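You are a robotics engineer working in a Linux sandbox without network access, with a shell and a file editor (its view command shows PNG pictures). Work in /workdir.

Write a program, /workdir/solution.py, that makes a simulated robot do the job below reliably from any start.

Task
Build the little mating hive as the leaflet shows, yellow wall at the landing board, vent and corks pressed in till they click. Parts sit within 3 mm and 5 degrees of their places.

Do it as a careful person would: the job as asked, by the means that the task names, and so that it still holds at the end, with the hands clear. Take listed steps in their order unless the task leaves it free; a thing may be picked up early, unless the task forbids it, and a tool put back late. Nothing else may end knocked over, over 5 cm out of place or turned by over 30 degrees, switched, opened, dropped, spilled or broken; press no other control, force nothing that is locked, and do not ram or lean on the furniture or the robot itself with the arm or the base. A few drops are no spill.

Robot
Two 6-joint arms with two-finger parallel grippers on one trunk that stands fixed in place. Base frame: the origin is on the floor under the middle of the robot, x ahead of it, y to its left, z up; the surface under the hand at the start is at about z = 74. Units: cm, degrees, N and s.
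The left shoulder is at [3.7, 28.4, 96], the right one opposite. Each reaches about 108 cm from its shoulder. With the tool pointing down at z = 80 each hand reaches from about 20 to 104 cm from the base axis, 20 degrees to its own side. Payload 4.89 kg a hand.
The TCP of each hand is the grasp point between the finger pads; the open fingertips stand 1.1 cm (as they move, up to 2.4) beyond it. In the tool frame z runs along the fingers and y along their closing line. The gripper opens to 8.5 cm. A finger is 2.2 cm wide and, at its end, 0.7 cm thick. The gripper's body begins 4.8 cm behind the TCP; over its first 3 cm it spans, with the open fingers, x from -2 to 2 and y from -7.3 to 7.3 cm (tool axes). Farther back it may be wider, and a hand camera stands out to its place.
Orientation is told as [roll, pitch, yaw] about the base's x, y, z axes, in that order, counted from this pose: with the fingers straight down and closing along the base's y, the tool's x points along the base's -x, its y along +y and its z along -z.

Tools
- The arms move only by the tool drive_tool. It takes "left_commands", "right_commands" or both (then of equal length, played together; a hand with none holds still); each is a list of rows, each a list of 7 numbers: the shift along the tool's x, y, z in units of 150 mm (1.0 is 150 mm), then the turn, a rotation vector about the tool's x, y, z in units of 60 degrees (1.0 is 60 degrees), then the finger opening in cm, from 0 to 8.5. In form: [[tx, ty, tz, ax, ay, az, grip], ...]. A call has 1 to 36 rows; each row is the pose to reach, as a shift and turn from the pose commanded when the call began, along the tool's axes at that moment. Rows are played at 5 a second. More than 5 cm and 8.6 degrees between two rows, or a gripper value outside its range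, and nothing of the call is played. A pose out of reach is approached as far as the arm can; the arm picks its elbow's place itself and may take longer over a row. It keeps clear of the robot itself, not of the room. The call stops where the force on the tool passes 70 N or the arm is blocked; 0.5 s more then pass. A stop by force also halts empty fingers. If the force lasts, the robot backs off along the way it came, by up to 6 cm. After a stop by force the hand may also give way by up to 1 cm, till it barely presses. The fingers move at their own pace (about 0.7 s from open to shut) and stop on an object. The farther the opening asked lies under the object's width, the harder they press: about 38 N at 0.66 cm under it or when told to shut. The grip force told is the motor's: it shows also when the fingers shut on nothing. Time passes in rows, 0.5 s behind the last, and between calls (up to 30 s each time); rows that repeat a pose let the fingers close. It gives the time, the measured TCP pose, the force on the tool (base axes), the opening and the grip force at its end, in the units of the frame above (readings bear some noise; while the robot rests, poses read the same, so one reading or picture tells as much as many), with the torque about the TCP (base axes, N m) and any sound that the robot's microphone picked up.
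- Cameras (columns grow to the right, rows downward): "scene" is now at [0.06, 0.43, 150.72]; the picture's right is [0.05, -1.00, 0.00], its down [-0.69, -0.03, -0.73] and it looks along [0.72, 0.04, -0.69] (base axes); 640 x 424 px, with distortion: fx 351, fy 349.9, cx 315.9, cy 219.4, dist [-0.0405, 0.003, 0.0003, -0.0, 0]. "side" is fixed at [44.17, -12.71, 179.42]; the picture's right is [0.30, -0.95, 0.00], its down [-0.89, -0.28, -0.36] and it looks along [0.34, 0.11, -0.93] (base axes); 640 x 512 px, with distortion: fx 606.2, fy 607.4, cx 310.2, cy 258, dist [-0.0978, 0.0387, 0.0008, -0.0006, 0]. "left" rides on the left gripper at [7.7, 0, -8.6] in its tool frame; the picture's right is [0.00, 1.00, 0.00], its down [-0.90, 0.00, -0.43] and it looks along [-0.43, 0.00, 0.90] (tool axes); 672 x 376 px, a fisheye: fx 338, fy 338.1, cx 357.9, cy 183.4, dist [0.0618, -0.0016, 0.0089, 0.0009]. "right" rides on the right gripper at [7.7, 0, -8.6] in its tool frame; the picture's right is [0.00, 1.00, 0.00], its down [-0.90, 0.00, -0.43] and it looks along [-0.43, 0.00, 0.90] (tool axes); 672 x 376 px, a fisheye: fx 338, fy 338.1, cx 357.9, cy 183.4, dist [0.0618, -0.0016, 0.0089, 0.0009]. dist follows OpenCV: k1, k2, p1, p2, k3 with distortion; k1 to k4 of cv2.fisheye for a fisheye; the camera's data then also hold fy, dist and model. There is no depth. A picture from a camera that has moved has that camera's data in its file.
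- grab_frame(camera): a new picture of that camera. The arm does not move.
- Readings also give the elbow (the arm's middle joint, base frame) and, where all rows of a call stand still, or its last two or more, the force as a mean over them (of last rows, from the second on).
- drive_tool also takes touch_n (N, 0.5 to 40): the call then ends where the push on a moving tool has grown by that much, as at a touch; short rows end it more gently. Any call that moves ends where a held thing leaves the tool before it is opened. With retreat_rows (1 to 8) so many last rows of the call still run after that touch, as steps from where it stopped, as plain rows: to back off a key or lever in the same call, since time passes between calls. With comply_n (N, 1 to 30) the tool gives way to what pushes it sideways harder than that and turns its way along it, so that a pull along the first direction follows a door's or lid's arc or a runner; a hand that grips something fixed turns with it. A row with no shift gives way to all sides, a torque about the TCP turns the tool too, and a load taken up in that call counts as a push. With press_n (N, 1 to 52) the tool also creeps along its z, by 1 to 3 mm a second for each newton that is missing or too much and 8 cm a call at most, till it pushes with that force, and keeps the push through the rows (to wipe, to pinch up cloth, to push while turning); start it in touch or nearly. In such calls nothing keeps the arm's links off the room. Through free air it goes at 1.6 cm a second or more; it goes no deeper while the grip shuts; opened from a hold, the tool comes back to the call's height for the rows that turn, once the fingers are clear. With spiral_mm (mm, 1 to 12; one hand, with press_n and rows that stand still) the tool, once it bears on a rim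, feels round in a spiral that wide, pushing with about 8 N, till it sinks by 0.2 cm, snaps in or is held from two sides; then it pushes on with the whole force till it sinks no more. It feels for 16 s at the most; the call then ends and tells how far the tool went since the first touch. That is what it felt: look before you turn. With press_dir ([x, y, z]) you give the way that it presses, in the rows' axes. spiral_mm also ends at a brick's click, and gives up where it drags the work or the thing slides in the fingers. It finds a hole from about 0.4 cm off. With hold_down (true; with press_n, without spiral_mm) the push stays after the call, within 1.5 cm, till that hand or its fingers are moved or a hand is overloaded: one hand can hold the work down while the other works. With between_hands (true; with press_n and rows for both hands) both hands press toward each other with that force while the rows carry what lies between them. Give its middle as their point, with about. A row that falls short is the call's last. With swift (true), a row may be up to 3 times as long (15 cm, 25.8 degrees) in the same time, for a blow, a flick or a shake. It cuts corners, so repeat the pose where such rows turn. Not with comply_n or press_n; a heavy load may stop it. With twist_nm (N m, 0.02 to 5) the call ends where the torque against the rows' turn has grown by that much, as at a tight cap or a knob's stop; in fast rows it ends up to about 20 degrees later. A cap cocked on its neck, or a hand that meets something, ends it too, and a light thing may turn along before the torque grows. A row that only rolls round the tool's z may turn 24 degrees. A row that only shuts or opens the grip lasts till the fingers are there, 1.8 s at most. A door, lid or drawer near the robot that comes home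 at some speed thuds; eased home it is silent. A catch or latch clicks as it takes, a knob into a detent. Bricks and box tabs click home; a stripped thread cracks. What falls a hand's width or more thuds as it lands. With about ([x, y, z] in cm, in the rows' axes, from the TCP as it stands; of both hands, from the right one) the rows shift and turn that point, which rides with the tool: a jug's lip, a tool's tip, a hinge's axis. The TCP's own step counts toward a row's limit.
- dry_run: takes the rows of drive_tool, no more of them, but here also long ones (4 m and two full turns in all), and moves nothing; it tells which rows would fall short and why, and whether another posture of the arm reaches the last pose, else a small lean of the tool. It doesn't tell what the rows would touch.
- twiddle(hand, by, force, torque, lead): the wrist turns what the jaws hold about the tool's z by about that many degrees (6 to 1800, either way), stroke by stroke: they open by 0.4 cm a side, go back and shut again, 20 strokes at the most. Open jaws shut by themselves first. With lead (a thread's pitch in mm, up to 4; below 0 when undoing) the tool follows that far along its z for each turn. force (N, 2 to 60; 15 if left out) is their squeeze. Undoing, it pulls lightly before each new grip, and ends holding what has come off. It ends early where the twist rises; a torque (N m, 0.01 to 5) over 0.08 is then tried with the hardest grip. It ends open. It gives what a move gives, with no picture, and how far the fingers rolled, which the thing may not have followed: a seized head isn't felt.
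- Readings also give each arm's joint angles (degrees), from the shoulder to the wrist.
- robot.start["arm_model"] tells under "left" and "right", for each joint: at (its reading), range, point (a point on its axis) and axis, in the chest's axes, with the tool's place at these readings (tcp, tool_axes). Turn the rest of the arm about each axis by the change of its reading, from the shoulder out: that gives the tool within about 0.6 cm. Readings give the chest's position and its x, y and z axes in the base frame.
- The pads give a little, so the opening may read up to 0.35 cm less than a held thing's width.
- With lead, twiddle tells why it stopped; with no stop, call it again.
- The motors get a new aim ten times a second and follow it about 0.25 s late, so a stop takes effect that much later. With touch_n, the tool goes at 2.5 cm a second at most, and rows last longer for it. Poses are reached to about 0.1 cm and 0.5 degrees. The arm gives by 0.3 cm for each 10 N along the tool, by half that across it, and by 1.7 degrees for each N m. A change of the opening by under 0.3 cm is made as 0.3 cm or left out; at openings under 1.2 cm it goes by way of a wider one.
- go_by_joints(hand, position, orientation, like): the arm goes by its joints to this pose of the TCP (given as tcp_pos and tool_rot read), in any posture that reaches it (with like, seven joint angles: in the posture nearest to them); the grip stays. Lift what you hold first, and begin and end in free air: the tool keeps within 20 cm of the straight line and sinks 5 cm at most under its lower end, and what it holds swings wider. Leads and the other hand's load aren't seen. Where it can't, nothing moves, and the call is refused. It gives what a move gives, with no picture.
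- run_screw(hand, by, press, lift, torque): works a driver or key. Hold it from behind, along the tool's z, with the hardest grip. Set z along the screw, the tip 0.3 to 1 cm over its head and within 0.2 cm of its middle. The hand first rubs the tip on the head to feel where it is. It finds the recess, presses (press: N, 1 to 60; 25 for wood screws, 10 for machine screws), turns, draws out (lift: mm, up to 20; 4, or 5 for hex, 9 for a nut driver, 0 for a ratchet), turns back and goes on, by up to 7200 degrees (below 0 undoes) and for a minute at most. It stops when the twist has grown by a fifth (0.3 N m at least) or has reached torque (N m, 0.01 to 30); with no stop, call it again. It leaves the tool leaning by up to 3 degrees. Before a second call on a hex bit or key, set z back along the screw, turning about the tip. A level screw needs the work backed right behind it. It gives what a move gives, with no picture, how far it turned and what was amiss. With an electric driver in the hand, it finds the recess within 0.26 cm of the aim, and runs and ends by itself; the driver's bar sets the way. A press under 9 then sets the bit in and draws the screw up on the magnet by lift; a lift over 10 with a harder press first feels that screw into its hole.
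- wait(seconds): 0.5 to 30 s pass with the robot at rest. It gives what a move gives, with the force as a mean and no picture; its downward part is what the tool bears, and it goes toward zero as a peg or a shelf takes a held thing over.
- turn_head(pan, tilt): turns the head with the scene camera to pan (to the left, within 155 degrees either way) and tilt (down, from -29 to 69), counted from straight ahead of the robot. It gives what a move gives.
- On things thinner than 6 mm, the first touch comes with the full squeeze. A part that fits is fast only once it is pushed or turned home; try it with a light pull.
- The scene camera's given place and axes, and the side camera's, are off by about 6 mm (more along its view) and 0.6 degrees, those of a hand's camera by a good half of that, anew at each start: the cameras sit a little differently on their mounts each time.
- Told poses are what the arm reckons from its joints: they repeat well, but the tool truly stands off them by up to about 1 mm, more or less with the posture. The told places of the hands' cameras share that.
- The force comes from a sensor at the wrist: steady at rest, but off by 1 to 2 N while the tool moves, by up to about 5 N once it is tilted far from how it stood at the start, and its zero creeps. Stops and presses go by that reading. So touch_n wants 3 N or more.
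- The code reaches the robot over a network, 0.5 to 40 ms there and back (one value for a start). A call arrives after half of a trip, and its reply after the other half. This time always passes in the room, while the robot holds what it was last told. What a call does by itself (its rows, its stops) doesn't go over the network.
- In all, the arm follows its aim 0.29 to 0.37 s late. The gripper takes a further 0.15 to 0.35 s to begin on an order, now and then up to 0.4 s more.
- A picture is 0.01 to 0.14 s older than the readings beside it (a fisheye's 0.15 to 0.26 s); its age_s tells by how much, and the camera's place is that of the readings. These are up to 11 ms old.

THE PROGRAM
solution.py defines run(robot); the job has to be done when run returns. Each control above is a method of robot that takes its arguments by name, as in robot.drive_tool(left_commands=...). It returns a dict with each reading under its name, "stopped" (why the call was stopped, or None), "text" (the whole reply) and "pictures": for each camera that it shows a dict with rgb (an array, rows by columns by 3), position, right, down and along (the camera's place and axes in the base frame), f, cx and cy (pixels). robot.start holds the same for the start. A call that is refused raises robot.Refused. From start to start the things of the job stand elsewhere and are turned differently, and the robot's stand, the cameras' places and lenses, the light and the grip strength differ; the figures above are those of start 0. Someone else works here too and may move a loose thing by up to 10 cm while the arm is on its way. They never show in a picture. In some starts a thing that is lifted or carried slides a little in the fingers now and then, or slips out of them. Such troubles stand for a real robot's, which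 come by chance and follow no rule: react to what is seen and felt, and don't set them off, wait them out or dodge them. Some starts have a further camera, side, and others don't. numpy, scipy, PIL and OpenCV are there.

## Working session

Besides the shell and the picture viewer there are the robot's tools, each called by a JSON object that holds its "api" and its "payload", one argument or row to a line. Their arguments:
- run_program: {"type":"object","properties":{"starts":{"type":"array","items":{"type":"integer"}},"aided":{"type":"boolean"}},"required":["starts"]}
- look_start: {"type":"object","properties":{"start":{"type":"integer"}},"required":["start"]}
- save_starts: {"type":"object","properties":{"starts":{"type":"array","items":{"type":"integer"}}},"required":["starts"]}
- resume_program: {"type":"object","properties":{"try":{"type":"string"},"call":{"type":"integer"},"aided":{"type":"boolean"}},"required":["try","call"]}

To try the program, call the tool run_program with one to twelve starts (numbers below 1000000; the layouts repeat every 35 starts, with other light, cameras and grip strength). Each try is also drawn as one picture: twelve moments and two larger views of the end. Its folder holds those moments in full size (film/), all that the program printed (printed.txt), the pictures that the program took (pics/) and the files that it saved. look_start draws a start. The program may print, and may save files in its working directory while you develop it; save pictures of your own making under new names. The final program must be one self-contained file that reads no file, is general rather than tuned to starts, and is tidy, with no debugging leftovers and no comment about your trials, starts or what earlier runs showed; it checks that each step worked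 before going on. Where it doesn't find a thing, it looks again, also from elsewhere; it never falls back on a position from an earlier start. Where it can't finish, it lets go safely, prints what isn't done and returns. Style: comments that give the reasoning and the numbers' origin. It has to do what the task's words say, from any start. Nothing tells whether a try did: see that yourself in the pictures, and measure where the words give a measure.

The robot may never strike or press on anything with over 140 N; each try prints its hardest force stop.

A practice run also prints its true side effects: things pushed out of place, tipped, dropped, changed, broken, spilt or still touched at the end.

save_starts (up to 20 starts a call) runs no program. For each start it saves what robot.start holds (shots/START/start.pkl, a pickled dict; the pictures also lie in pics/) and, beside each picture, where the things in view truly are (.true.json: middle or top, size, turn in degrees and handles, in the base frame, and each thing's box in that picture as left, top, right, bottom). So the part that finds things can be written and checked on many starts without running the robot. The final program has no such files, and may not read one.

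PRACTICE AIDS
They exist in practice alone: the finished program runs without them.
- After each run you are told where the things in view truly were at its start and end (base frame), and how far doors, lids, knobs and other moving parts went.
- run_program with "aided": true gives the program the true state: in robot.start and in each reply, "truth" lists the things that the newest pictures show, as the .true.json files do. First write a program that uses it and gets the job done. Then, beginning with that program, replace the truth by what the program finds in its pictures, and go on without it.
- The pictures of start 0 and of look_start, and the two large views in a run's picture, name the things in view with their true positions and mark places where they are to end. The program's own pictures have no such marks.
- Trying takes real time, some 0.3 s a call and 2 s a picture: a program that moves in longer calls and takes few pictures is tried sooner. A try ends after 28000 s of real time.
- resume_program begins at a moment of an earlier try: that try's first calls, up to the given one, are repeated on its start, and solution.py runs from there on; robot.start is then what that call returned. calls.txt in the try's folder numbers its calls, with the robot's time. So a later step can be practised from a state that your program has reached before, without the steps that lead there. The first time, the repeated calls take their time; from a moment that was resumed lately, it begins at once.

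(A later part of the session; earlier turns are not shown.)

{"api": "run_program", "payload": {
  "starts": [175,183,185,169,152,153,154,155,156,157,158,159],
  "aided": true
}}

```text
start 175: the program ran to its end; ended at 1466 s after 612 calls; force stops 0; side effects: none; picture: runs/026_start175/film.png
truly, at the start (base frame, cm): hive floor middle [87.2, 4.1, 80.9], turned -96.0 degrees; yellow front wall middle [84.2, -15.3, 79.3], turned 180.0 degrees; white long wall middle [84.2, -11.1, 79.3], turned -180.0 degrees; end wall middle [77.8, -19.9, 79.3], turned -90.0 degrees; end wall middle [90.6, -19.9, 79.3], turned -90.0 degrees; comb frame middle [87.0, -26.8, 80.0], turned -90.0 degrees; comb frame middle [87.0, -30.4, 80.0], turned -90.0 degrees; comb frame middle [87.0, -34.0, 80.0], turned -90.0 degrees; comb frame middle [87.0, -37.6, 80.0], turned -90.0 degrees; queen excluder middle [75.8, -32.2, 79.4], turned 0.0 degrees; feeder tub middle [65.3, -38.0, 78.7], turned -82.0 degrees; entrance gate middle [65.2, -9.0, 77.2], turned -90.0 degrees; crown board middle [81.4, 25.9, 75.1], turned -3.0 degrees; hive roof middle [80.3, 43.2, 76.9], turned -2.0 degrees; vent insert middle [63.1, 17.8, 75.0], turned 139.0 degrees; cork stopper middle [62.1, 30.5, 75.0], turned -61.0 degrees
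truly, at the end (base frame, cm): hive floor middle [70.5, 8.1, 80.9], turned 180.0 degrees; yellow front wall middle [70.4, 12.7, 80.4], turned 180.0 degrees; white long wall middle [70.4, 0.9, 80.4], turned 180.0 degrees; end wall middle [60.0, 6.6, 80.4], turned 0.0 degrees; end wall middle [81.0, 6.6, 80.4], turned 0.0 degrees; comb frame middle [78.7, 6.5, 81.0], turned 0.0 degrees; comb frame middle [75.4, 6.5, 81.0], turned 0.0 degrees; comb frame middle [72.3, 6.6, 81.0], turned 0.0 degrees; comb frame middle [69.0, 6.5, 81.0], turned 0.0 degrees; queen excluder middle [66.6, 6.7, 80.4], turned 0.0 degrees; feeder tub middle [62.9, 6.6, 80.3], turned 0.0 degrees; entrance gate middle [73.9, 13.1, 78.4], turned 0.0 degrees; crown board middle [70.5, 6.7, 86.3], turned 0.0 degrees; hive roof middle [70.5, 6.6, 87.7], turned 0.0 degrees; vent insert middle [73.9, 6.6, 75.9], turned 131.0 degrees; cork stopper middle [75.5, 6.7, 86.3], turned -60.0 degrees
the cork is not where it should be
the part slipped out of the right hand
the part slipped out of the right hand

start 183: the program ran to its end; ended at 1258 s after 557 calls; force stops 0; side effects: none; picture: runs/026_start183/film.png
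truly, at the start (base frame, cm): hive floor middle [82.2, 7.1, 80.9], turned 176.0 degrees; yellow front wall middle [84.2, -15.3, 79.3], turned 180.0 degrees; white long wall middle [84.2, -11.1, 79.3], turned -180.0 degrees; end wall middle [77.8, -19.9, 79.3], turned -90.0 degrees; end wall middle [90.6, -19.9, 79.3], turned -90.0 degrees; comb frame middle [87.0, -26.8, 80.0], turned -90.0 degrees; comb frame middle [87.0, -30.4, 80.0], turned -90.0 degrees; comb frame middle [87.0, -34.0, 80.0], turned -90.0 degrees; comb frame middle [87.0, -37.6, 80.0], turned -90.0 degrees; queen excluder middle [75.8, -32.2, 79.4], turned 0.0 degrees; feeder tub middle [69.5, -46.0, 78.7], turned -102.0 degrees; entrance gate middle [65.2, -9.0, 77.2], turned -90.0 degrees; crown board middle [84.4, 25.2, 75.1], turned 2.0 degrees; hive roof middle [80.8, 43.0, 76.9], turned 3.0 degrees; vent insert middle [103.1, -7.6, 75.0], turned -156.0 degrees; cork stopper middle [62.6, 5.5, 75.0], turned -4.0 degrees
truly, at the end (base frame, cm): hive floor middle [70.7, 8.0, 80.9], turned 180.0 degrees; yellow front wall middle [70.8, 12.6, 80.4], turned 180.0 degrees; white long wall middle [70.8, 0.8, 80.4], turned 180.0 degrees; end wall middle [60.2, 6.5, 80.4], turned 0.0 degrees; end wall middle [81.2, 6.4, 80.4], turned 0.0 degrees; comb frame middle [79.0, 6.3, 81.0], turned 0.0 degrees; comb frame middle [75.8, 6.5, 81.0], turned 0.0 degrees; comb frame middle [72.6, 6.4, 81.0], turned 0.0 degrees; comb frame middle [69.4, 6.5, 81.0], turned 0.0 degrees; queen excluder middle [66.9, 6.5, 80.4], turned 0.0 degrees; feeder tub middle [63.1, 6.4, 80.3], turned 0.0 degrees; entrance gate middle [74.1, 12.9, 78.4], turned 0.0 degrees; crown board middle [70.8, 6.5, 86.3],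 turned 0.0 degrees; hive roof middle [70.8, 6.4, 87.7], turned 0.0 degrees; vent insert middle [74.1, 6.5, 75.9], turned -126.0 degrees; cork stopper middle [75.8, 6.4, 86.3], turned 17.0 degrees
the cork is not where it should be

start 185: the program ran to its end; ended at 1185 s after 522 calls; force stops 0; side effects: none; picture: runs/026_start185/film.png
truly, at the start (base frame, cm): hive floor middle [94.3, 5.8, 80.9], turned -89.0 degrees; yellow front wall middle [89.2, -15.3, 79.3], turned 180.0 degrees; white long wall middle [89.2, -11.1, 79.3], turned -180.0 degrees; end wall middle [82.8, -19.9, 79.3], turned -90.0 degrees; end wall middle [95.6, -19.9, 79.3], turned -90.0 degrees; comb frame middle [92.0, -26.8, 80.0], turned -90.0 degrees; comb frame middle [92.0, -30.4, 80.0], turned -90.0 degrees; comb frame middle [92.0, -34.0, 80.0], turned -90.0 degrees; comb frame middle [92.0, -37.6, 80.0], turned -90.0 degrees; queen excluder middle [80.8, -32.2, 79.4], turned 0.0 degrees; feeder tub middle [80.0, 0.5, 78.7], turned 6.0 degrees; entrance gate middle [70.2, -9.0, 77.2], turned -90.0 degrees; crown board middle [85.4, 26.5, 75.1], turned 1.0 degrees; hive roof middle [87.7, 43.7, 76.9], turned 4.0 degrees; vent insert middle [68.8, 33.5, 75.0], turned 68.0 degrees; cork stopper middle [68.8, 7.7, 75.0], turned -116.0 degrees
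truly, at the end (base frame, cm): hive floor middle [68.3, -34.0, 80.9], turned -90.0 degrees; yellow front wall middle [63.7, -34.1, 80.4], turned -90.0 degrees; white long wall middle [75.5, -34.1, 80.4], turned -90.0 degrees; end wall middle [69.8, -44.5, 80.4], turned -90.0 degrees; end wall middle [69.8, -23.5, 80.4], turned -90.0 degrees; comb frame middle [69.8, -25.9, 81.0], turned -90.0 degrees; comb frame middle [69.8, -29.1, 81.0], turned -90.0 degrees; comb frame middle [69.8, -32.2, 81.0], turned -90.0 degrees; comb frame middle [69.7, -35.5, 81.0], turned -90.0 degrees; queen excluder middle [69.8, -37.9, 80.4], turned 90.0 degrees; feeder tub middle [69.8, -41.6, 80.3], turned 90.0 degrees; entrance gate middle [63.4, -30.7, 78.4], turned -90.0 degrees; crown board middle [69.9, -34.0, 86.3], turned -90.0 degrees; hive roof middle [69.8, -33.9, 87.7], turned -90.0 degrees; vent insert middle [69.8, -30.6, 75.9], turned 37.0 degrees; cork stopper middle [69.8, -39.0, 86.3], turned -112.0 degrees

start 169: the program ran to its end; ended at 737 s after 282 calls; force stops 0; side effects: none; picture: runs/026_start169/film.png
truly, at the start (base frame, cm): hive floor middle [82.0, 6.0, 80.9], turned -90.0 degrees; yellow front wall middle [84.2, -15.3, 79.3], turned 180.0 degrees; white long wall middle [84.2, -11.1, 79.3], turned -180.0 degrees; end wall middle [77.8, -19.9, 79.3], turned -90.0 degrees; end wall middle [90.6, -19.9, 79.3], turned -90.0 degrees; comb frame middle [87.0, -26.8, 80.0], turned -90.0 degrees; comb frame middle [87.0, -30.4, 80.0], turned -90.0 degrees; comb frame middle [87.0, -34.0, 80.0], turned -90.0 degrees; comb frame middle [87.0, -37.6, 80.0], turned -90.0 degrees; queen excluder middle [75.8, -32.2, 79.4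], turned 0.0 degrees; feeder tub middle [65.9, -23.5, 78.7], turned 76.0 degrees; entrance gate middle [65.2, -9.0, 77.2], turned -90.0 degrees; crown board middle [85.4, 26.7, 75.1], turned -5.0 degrees; hive roof middle [80.3, 44.5, 76.9], turned 5.0 degrees; vent insert middle [66.2, 0.4, 75.0], turned 106.0 degrees; cork stopper middle [97.5, 15.5, 75.0], turned -47.0 degrees
truly, at the end (base frame, cm): hive floor middle [64.0, 11.0, 80.9], turned -90.0 degrees; yellow front wall middle [84.2, -15.3, 79.3], turned 180.0 degrees; white long wall middle [84.2, -11.1, 79.3], turned -180.0 degrees; end wall middle [65.4, 0.5, 80.4], turned -90.0 degrees; end wall middle [79.2, 2.4, 74.5], turned 87.0 degrees; comb frame middle [87.0, -26.8, 80.0], turned -90.0 degrees; comb frame middle [87.0, -30.4, 80.0], turned -90.0 degrees; comb frame middle [87.0, -34.0, 80.0], turned -90.0 degrees; comb frame middle [87.0, -37.6, 80.0], turned -90.0 degrees; queen excluder middle [75.8, -32.2, 79.4], turned 0.0 degrees; feeder tub middle [65.9, -23.5, 78.7], turned 76.0 degrees; entrance gate middle [65.2, -9.0, 77.2], turned -90.0 degrees; crown board middle [85.4, 26.7, 75.1], turned -5.0 degrees; hive roof middle [80.3, 44.5, 76.9], turned 5.0 degrees; vent insert middle [65.5, 14.4, 75.9], turned 109.0 degrees; cork stopper middle [97.5, 15.5, 75.0], turned -47.0 degrees
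the part slipped out of the right hand
the end wall is lost, or lies where no hand gets hold of it
the end wall is lost, or lies where no hand gets hold of it
the end wall is lost, or lies where no hand gets hold of it
the end wall is lost, or lies where no hand gets hold of it
the end wall is lost, or lies where no hand gets hold of it
the end wall is lost, or lies where no hand gets hold of it
the end wall is lost, or lies where no hand gets hold of it
the end wall is lost, or lies where no hand gets hold of it
the end wall is lost, or lies where no hand gets hold of it
gave up
Not built in: end wall, white wall, yellow wall, gate, feeder, excluder, frame, frame, frame, frame, crown board, cork, cork, roof

start 152: the program ran to its end; ended at 1202 s after 319 calls; force stops 0; side effects: none; picture: runs/026_start152/film.png
truly, at the start (base frame, cm): hive floor middle [85.1, 10.3, 80.9], turned 95.0 degrees; yellow front wall middle [84.2, -10.3, 79.3], turned 180.0 degrees; white long wall middle [84.2, -6.1, 79.3], turned -180.0 degrees; end wall middle [77.8, -14.9, 79.3], turned -90.0 degrees; end wall middle [90.6, -14.9, 79.3], turned -90.0 degrees; comb frame middle [87.0, -21.8, 80.0], turned -90.0 degrees; comb frame middle [87.0, -25.4, 80.0], turned -90.0 degrees; comb frame middle [87.0, -29.0, 80.0], turned -90.0 degrees; comb frame middle [87.0, -32.6, 80.0], turned -90.0 degrees; queen excluder middle [75.8, -27.2, 79.4], turned 0.0 degrees; feeder tub middle [65.4, -16.5, 78.7], turned -129.0 degrees; entrance gate middle [65.2, -4.0, 77.2], turned -90.0 degrees; crown board middle [83.2, 31.7, 75.1], turned 0.0 degrees; hive roof middle [71.2, 48.1, 76.9], turned 5.0 degrees; vent insert middle [64.5, 5.0, 75.0], turned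 -139.0 degrees; cork stopper middle [72.5, 0.7, 75.0], turned 86.0 degrees
truly, at the end (base frame, cm): hive floor middle [85.1, 10.3, 80.9], turned 95.0 degrees; yellow front wall middle [84.6, -10.3, 79.3], turned -180.0 degrees; white long wall middle [84.2, -6.1, 79.3], turned -180.0 degrees; end wall middle [79.6, -15.0, 79.3], turned -91.0 degrees; end wall middle [90.6, -14.9, 79.3], turned -90.0 degrees; comb frame middle [87.0, -21.8, 80.0], turned -90.0 degrees; comb frame middle [87.0, -25.4, 80.0], turned -90.0 degrees; comb frame middle [87.0, -29.0, 80.0], turned -90.0 degrees; comb frame middle [87.0, -32.6, 80.0], turned -90.0 degrees; queen excluder middle [75.8, -27.2, 79.4], turned 0.0 degrees; feeder tub middle [69.8, -14.2, 76.4], turned -3.0 degrees; entrance gate middle [65.2, -4.0, 77.2], turned -90.0 degrees; crown board middle [83.2, 31.7, 75.1], turned 0.0 degrees; hive roof middle [71.2, 48.1, 76.9], turned 5.0 degrees; vent insert middle [64.5, 5.0, 75.0], turned -139.0 degrees; cork stopper middle [72.5, 0.7, 75.0], turned 86.0 degrees
the part slipped out of the right hand
could not take the feeder
the feeder is not where it should be
the feeder is not where it should be
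could not take the feeder
the feeder is not where it should be
could not take the feeder
could not take the feeder
could not take the feeder
could not take the feeder
gave up
Not built in: vent, end wall, end wall, white wall, yellow wall, gate, feeder, excluder, frame, frame, frame, frame, crown board, cork, cork, roof

start 153: the program ran to its end; ended at 1223 s after 546 calls; force stops 0; side effects: none; picture: runs/026_start153/film.png
truly, at the start (base frame, cm): hive floor middle [83.8, 23.8, 80.9], turned -94.0 degrees; yellow front wall middle [84.2, 4.7, 79.3], turned 180.0 degrees; white long wall middle [84.2, 8.9, 79.3], turned -180.0 degrees; end wall middle [77.8, 0.1, 79.3], turned -90.0 degrees; end wall middle [90.6, 0.1, 79.3], turned -90.0 degrees; comb frame middle [87.0, -6.8, 80.0], turned -90.0 degrees; comb frame middle [87.0, -10.4, 80.0], turned -90.0 degrees; comb frame middle [87.0, -14.0, 80.0], turned -90.0 degrees; comb frame middle [87.0, -17.6, 80.0], turned -90.0 degrees; queen excluder middle [75.8, -12.2, 79.4], turned 0.0 degrees; feeder tub middle [66.1, -0.8, 78.7], turned 38.0 degrees; entrance gate middle [65.2, 11.0, 77.2], turned -90.0 degrees; crown board middle [87.1, 49.1, 75.1], turned 1.0 degrees; hive roof middle [73.8, 65.3, 76.9], turned -1.0 degrees; vent insert middle [64.2, 49.4, 75.0], turned 76.0 degrees; cork stopper middle [63.9, 29.6, 75.0], turned -118.0 degrees
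truly, at the end (base frame, cm): hive floor middle [63.4, -14.6, 80.9], turned -90.0 degrees; yellow front wall middle [58.8, -14.7, 80.4], turned -90.0 degrees; white long wall middle [70.6, -14.6, 80.4], turned -90.0 degrees; end wall middle [64.8, -25.1, 80.4], turned -90.0 degrees; end wall middle [64.9, -4.0, 80.4], turned -90.0 degrees; comb frame middle [64.8, -6.4, 81.0], turned -90.0 degrees; comb frame middle [64.9, -9.7, 81.0], turned -90.0 degrees; comb frame middle [64.9, -12.8, 81.0], turned -90.0 degrees; comb frame middle [64.9, -16.0, 81.0], turned -90.0 degrees; queen excluder middle [64.9, -18.5, 80.4], turned 90.0 degrees; feeder tub middle [64.9, -22.0, 80.3], turned 90.0 degrees; entrance gate middle [58.4, -11.2, 78.4], turned -90.0 degrees; crown board middle [65.0, -14.6, 86.3], turned 90.0 degrees; hive roof middle [64.8, -14.5, 87.7], turned -90.0 degrees; vent insert middle [64.9, -11.2, 75.9], turned 76.0 degrees; cork stopper middle [64.9, -19.6, 86.3], turned -118.0 degrees

start 154: the program ran to its end; ended at 1323 s after 598 calls; force stops 0; side effects: none; picture: runs/026_start154/film.png
truly, at the start (base frame, cm): hive floor middle [83.6, 5.5, 80.9], turned -25.0 degrees; yellow front wall middle [84.2, -15.3, 79.3], turned 180.0 degrees; white long wall middle [84.2, -11.1, 79.3], turned -180.0 degrees; end wall middle [77.8, -19.9, 79.3], turned -90.0 degrees; end wall middle [90.6, -19.9, 79.3], turned -90.0 degrees; comb frame middle [87.0, -26.8, 80.0], turned -90.0 degrees; comb frame middle [87.0, -30.4, 80.0], turned -90.0 degrees; comb frame middle [87.0, -34.0, 80.0], turned -90.0 degrees; comb frame middle [87.0, -37.6, 80.0], turned -90.0 degrees; queen excluder middle [75.8, -32.2, 79.4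], turned 0.0 degrees; feeder tub middle [64.5, -31.0, 78.7], turned -147.0 degrees; entrance gate middle [65.2, -9.0, 77.2], turned -90.0 degrees; crown board middle [83.6, 26.2, 75.1], turned 1.0 degrees; hive roof middle [79.7, 42.8, 76.9], turned 2.0 degrees; vent insert middle [63.8, 5.1, 75.0], turned 24.0 degrees; cork stopper middle [65.7, 30.4, 75.0], turned 145.0 degrees
truly, at the end (base frame, cm): hive floor middle [70.9, 8.2, 80.9], turned -180.0 degrees; yellow front wall middle [70.7, 12.8, 80.4], turned -180.0 degrees; white long wall middle [70.8, 1.0, 80.4], turned -180.0 degrees; end wall middle [60.4, 6.6, 80.4], turned 0.0 degrees; end wall middle [81.4, 6.7, 80.4], turned 0.0 degrees; comb frame middle [78.9, 6.7, 81.0], turned 0.0 degrees; comb frame middle [75.8, 6.7, 81.0], turned 0.0 degrees; comb frame middle [72.6, 6.7, 81.0], turned 0.0 degrees; comb frame middle [69.4, 6.6, 81.0], turned 0.0 degrees; queen excluder middle [67.0, 6.7, 80.4], turned 0.0 degrees; feeder tub middle [63.3, 6.7, 80.3], turned -180.0 degrees; entrance gate middle [74.1, 13.1, 78.4], turned 1.0 degrees; crown board middle [70.9, 6.6, 86.3], turned 0.0 degrees; hive roof middle [71.0, 6.7, 87.7], turned 0.0 degrees; vent insert middle [74.3, 6.7, 75.9], turned 24.0 degrees; cork stopper middle [75.9, 6.6, 86.3], turned 144.0 degrees
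the part slipped out of the right hand
the part slipped out of the left hand
the part slipped out of the left hand

start 155: the program ran to its end; ended at 1193 s after 552 calls; force stops 0; side effects: none; picture: runs/026_start155/film.png
truly, at the start (base frame, cm): hive floor middle [82.2, 15.8, 80.9], turned -90.0 degrees; yellow front wall middle [84.2, -5.3, 79.3], turned 180.0 degrees; white long wall middle [84.2, -1.1, 79.3], turned -180.0 degrees; end wall middle [77.8, -9.9, 79.3], turned -90.0 degrees; end wall middle [90.6, -9.9, 79.3], turned -90.0 degrees; comb frame middle [87.0, -16.8, 80.0], turned -90.0 degrees; comb frame middle [87.0, -20.4, 80.0], turned -90.0 degrees; comb frame middle [87.0, -24.0, 80.0], turned -90.0 degrees; comb frame middle [87.0, -27.6, 80.0], turned -90.0 degrees; queen excluder middle [75.8, -22.2, 79.4], turned 0.0 degrees; feeder tub middle [65.7, -19.0, 78.7], turned -116.0 degrees; entrance gate middle [65.2, 1.0, 77.2], turned -90.0 degrees; crown board middle [81.6, 36.9, 75.1], turned 178.0 degrees; hive roof middle [80.9, 52.9, 76.9], turned 1.0 degrees; vent insert middle [67.4, 16.3, 75.0], turned 88.0 degrees; cork stopper middle [96.0, 26.0, 75.0], turned 28.0 degrees
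truly, at the end (base frame, cm): hive floor middle [64.1, -25.0, 80.9], turned -90.0 degrees; yellow front wall middle [59.5, -24.9, 80.4], turned -90.0 degrees; white long wall middle [71.3, -25.0, 80.4], turned -90.0 degrees; end wall middle [65.6, -35.5, 80.4], turned -90.0 degrees; end wall middle [65.7, -14.5, 80.4], turned -90.0 degrees; comb frame middle [65.6, -16.8, 81.0], turned -90.0 degrees; comb frame middle [65.6, -20.0, 81.0], turned -90.0 degrees; comb frame middle [65.6, -23.1, 81.0], turned -90.0 degrees; comb frame middle [65.6, -26.4, 81.0], turned -90.0 degrees; queen excluder middle [65.7, -28.8, 80.4], turned 90.0 degrees; feeder tub middle [65.6, -32.3, 80.3], turned -90.0 degrees; entrance gate middle [59.2, -21.6, 78.4], turned -90.0 degrees; crown board middle [65.7, -25.0, 86.3], turned 90.0 degrees; hive roof middle [65.6, -24.9, 87.7], turned -90.0 degrees; vent insert middle [65.6, -21.6, 75.9], turned 87.0 degrees; cork stopper middle [65.7, -20.0, 86.3], turned -2.0 degrees

start 156: the program ran to its end; ended at 1319 s after 561 calls; force stops 0; side effects: none; picture: runs/026_start156/film.png
truly, at the start (base frame, cm): hive floor middle [89.2, 10.4, 80.9], turned -102.0 degrees; yellow front wall middle [89.2, -10.3, 79.3], turned 180.0 degrees; white long wall middle [89.2, -6.1, 79.3], turned -180.0 degrees; end wall middle [82.8, -14.9, 79.3], turned -90.0 degrees; end wall middle [95.6, -14.9, 79.3], turned -90.0 degrees; comb frame middle [92.0, -21.8, 80.0], turned -90.0 degrees; comb frame middle [92.0, -25.4, 80.0], turned -90.0 degrees; comb frame middle [92.0, -29.0, 80.0], turned -90.0 degrees; comb frame middle [92.0, -32.6, 80.0], turned -90.0 degrees; queen excluder middle [80.8, -27.2, 79.4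], turned 0.0 degrees; feeder tub middle [69.6, -15.8, 78.7], turned -126.0 degrees; entrance gate middle [70.2, -4.0, 77.2], turned -90.0 degrees; crown board middle [90.2, 32.3, 75.1], turned -1.0 degrees; hive roof middle [88.2, 49.1, 76.9], turned 5.0 degrees; vent insert middle [69.8, 8.7, 75.0], turned 102.0 degrees; cork stopper middle [74.8, 29.0, 75.0], turned -100.0 degrees
truly, at the end (base frame, cm): hive floor middle [68.6, -28.1, 80.9], turned -90.0 degrees; yellow front wall middle [64.0, -28.1, 80.4], turned -90.0 degrees; white long wall middle [75.8, -28.0, 80.4], turned -90.0 degrees; end wall middle [70.2, -38.6, 80.4], turned -90.0 degrees; end wall middle [70.1, -17.6, 80.4], turned -90.0 degrees; comb frame middle [70.0, -19.9, 81.0], turned -90.0 degrees; comb frame middle [70.0, -23.0, 81.0], turned -89.0 degrees; comb frame middle [70.0, -26.2, 81.0], turned -89.0 degrees; comb frame middle [70.1, -29.5, 81.0], turned -90.0 degrees; queen excluder middle [70.2, -31.8, 80.4], turned -89.0 degrees; feeder tub middle [70.2, -35.7, 80.3], turned -89.0 degrees; entrance gate middle [63.6, -24.8, 78.4], turned -90.0 degrees; crown board middle [70.2, -28.1, 86.3], turned -90.0 degrees; hive roof middle [70.1, -27.9, 87.7], turned -90.0 degrees; vent insert middle [70.1, -24.7, 75.9], turned 102.0 degrees; cork stopper middle [70.2, -33.1, 86.3], turned -129.0 degrees
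the part slipped out of the right hand

start 157: the program ran to its end; ended at 1194 s after 537 calls; force stops 0; side effects: none; picture: runs/026_start157/film.png
truly, at the start (base frame, cm): hive floor middle [84.3, 15.6, 80.9], turned -85.0 degrees; yellow front wall middle [84.2, -5.3, 79.3], turned 180.0 degrees; white long wall middle [84.2, -1.1, 79.3], turned -180.0 degrees; end wall middle [77.8, -9.9, 79.3], turned -90.0 degrees; end wall middle [90.6, -9.9, 79.3], turned -90.0 degrees; comb frame middle [87.0, -16.8, 80.0], turned -90.0 degrees; comb frame middle [87.0, -20.4, 80.0], turned -90.0 degrees; comb frame middle [87.0, -24.0, 80.0], turned -90.0 degrees; comb frame middle [87.0, -27.6, 80.0], turned -90.0 degrees; queen excluder middle [75.8, -22.2, 79.4], turned 0.0 degrees; feeder tub middle [69.0, -19.6, 78.7], turned 165.0 degrees; entrance gate middle [65.2, 1.0, 77.2], turned -90.0 degrees; crown board middle [78.4, 36.3, 75.1], turned 3.0 degrees; hive roof middle [77.6, 54.9, 76.9], turned -7.0 degrees; vent insert middle [69.5, 23.9, 75.0], turned -147.0 degrees; cork stopper middle [67.7, 17.1, 75.0], turned -108.0 degrees
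truly, at the end (base frame, cm): hive floor middle [64.1, -25.1, 80.9], turned -91.0 degrees; yellow front wall middle [59.5, -24.9, 80.4], turned -91.0 degrees; white long wall middle [71.3, -25.1, 80.4], turned -91.0 degrees; end wall middle [65.6, -35.6, 80.4], turned -91.0 degrees; end wall middle [65.8, -14.6, 80.4], turned -91.0 degrees; comb frame middle [65.7, -16.8, 81.0], turned -91.0 degrees; comb frame middle [65.7, -20.0, 81.0], turned -91.0 degrees; comb frame middle [65.7, -23.2, 81.0], turned -92.0 degrees; comb frame middle [65.6, -26.5, 81.0], turned -91.0 degrees; queen excluder middle [65.6, -28.8, 80.4], turned 89.0 degrees; feeder tub middle [65.6, -32.4, 80.3], turned 89.0 degrees; entrance gate middle [59.2, -21.6, 78.4], turned -91.0 degrees; crown board middle [65.6, -25.0, 86.3], turned 89.0 degrees; hive roof middle [65.5, -25.0, 87.7], turned -91.0 degrees; vent insert middle [65.6, -21.7, 75.9], turned -149.0 degrees; cork stopper middle [65.7, -20.0, 86.3], turned -111.0 degrees

start 158: the program ran to its end; ended at 1282 s after 573 calls; force stops 0; side effects: none; picture: runs/026_start158/film.png
truly, at the start (base frame, cm): hive floor middle [82.6, 14.0, 80.9], turned -91.0 degrees; yellow front wall middle [84.2, -5.3, 79.3], turned 180.0 degrees; white long wall middle [84.2, -1.1, 79.3], turned -180.0 degrees; end wall middle [77.8, -9.9, 79.3], turned -90.0 degrees; end wall middle [90.6, -9.9, 79.3], turned -90.0 degrees; comb frame middle [87.0, -16.8, 80.0], turned -90.0 degrees; comb frame middle [87.0, -20.4, 80.0], turned -90.0 degrees; comb frame middle [87.0, -24.0, 80.0], turned -90.0 degrees; comb frame middle [87.0, -27.6, 80.0], turned -90.0 degrees; queen excluder middle [75.8, -22.2, 79.4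], turned 0.0 degrees; feeder tub middle [65.2, -13.8, 78.7], turned -168.0 degrees; entrance gate middle [65.2, 1.0, 77.2], turned -90.0 degrees; crown board middle [78.0, 35.6, 75.1], turned -6.0 degrees; hive roof middle [78.5, 53.7, 76.9], turned -5.0 degrees; vent insert middle [66.9, 19.4, 75.0], turned -109.0 degrees; cork stopper middle [63.2, 13.1, 75.0], turned -116.0 degrees
truly, at the end (base frame, cm): hive floor middle [63.9, -25.0, 80.9], turned -90.0 degrees; yellow front wall middle [59.3, -25.0, 80.4], turned -90.0 degrees; white long wall middle [71.1, -25.0, 80.4], turned -90.0 degrees; end wall middle [65.3, -35.5, 80.4], turned -90.0 degrees; end wall middle [65.4, -14.4, 80.4], turned -90.0 degrees; comb frame middle [65.4, -16.9, 81.0], turned -90.0 degrees; comb frame middle [65.3, -20.0, 81.0], turned -90.0 degrees; comb frame middle [65.4, -23.2, 81.0], turned -90.0 degrees; comb frame middle [65.4, -26.4, 81.0], turned -90.0 degrees; queen excluder middle [65.5, -28.8, 80.4], turned 90.0 degrees; feeder tub middle [65.4, -32.6, 80.3], turned -90.0 degrees; entrance gate middle [58.9, -21.6, 78.4], turned -90.0 degrees; crown board middle [65.4, -25.0, 86.3], turned -90.0 degrees; hive roof middle [65.5, -24.9, 87.7], turned -90.0 degrees; vent insert middle [65.4, -21.6, 75.9], turned -109.0 degrees; cork stopper middle [65.4, -30.0, 86.3], turned -117.0 degrees
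the roof is not where it should be

start 159: the program ran to its end; ended at 1224 s after 551 calls; force stops 0; side effects: none; picture: runs/026_start159/film.png
truly, at the start (base frame, cm): hive floor middle [86.8, 26.4, 80.9], turned -86.0 degrees; yellow front wall middle [84.2, 4.7, 79.3], turned -180.0 degrees; white long wall middle [84.2, 8.9, 79.3], turned -180.0 degrees; end wall middle [77.8, 0.1, 79.3], turned -90.0 degrees; end wall middle [90.6, 0.1, 79.3], turned -90.0 degrees; comb frame middle [87.0, -6.8, 80.0], turned -90.0 degrees; comb frame middle [87.0, -10.4, 80.0], turned -90.0 degrees; comb frame middle [87.0, -14.0, 80.0], turned -90.0 degrees; comb frame middle [87.0, -17.6, 80.0], turned -90.0 degrees; queen excluder middle [75.8, -12.2, 79.4], turned 0.0 degrees; feeder tub middle [70.0, 6.5, 78.7], turned -178.0 degrees; entrance gate middle [65.2, 11.0, 77.2], turned -90.0 degrees; crown board middle [87.9, 47.4, 75.1], turned -3.0 degrees; hive roof middle [83.8, 63.8, 76.9], turned -1.0 degrees; vent insert middle [62.6, 30.3, 75.0], turned -109.0 degrees; cork stopper middle [63.0, 38.2, 75.0], turned -85.0 degrees
truly, at the end (base frame, cm): hive floor middle [63.9, -14.6, 80.9], turned -90.0 degrees; yellow front wall middle [59.4, -14.7, 80.4], turned -90.0 degrees; white long wall middle [71.2, -14.6, 80.4], turned -90.0 degrees; end wall middle [65.6, -25.1, 80.4], turned -90.0 degrees; end wall middle [65.4, -4.0, 80.4], turned -90.0 degrees; comb frame middle [65.4, -6.4, 81.0], turned -90.0 degrees; comb frame middle [65.4, -9.7, 81.0], turned -89.0 degrees; comb frame middle [65.5, -12.8, 81.0], turned -89.0 degrees; comb frame middle [65.5, -16.0, 81.0], turned -89.0 degrees; queen excluder middle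 [65.5, -18.4, 80.4], turned -90.0 degrees; feeder tub middle [65.6, -22.2, 80.3], turned -90.0 degrees; entrance gate middle [59.0, -11.3, 78.4], turned -90.0 degrees; crown board middle [65.5, -14.6, 86.3], turned -90.0 degrees; hive roof middle [65.5, -14.5, 87.7], turned -89.0 degrees; vent insert middle [65.4, -11.2, 75.9], turned -108.0 degrees; cork stopper middle [65.5, -9.6, 86.3], turned -85.0 degrees
could not take the roof
```

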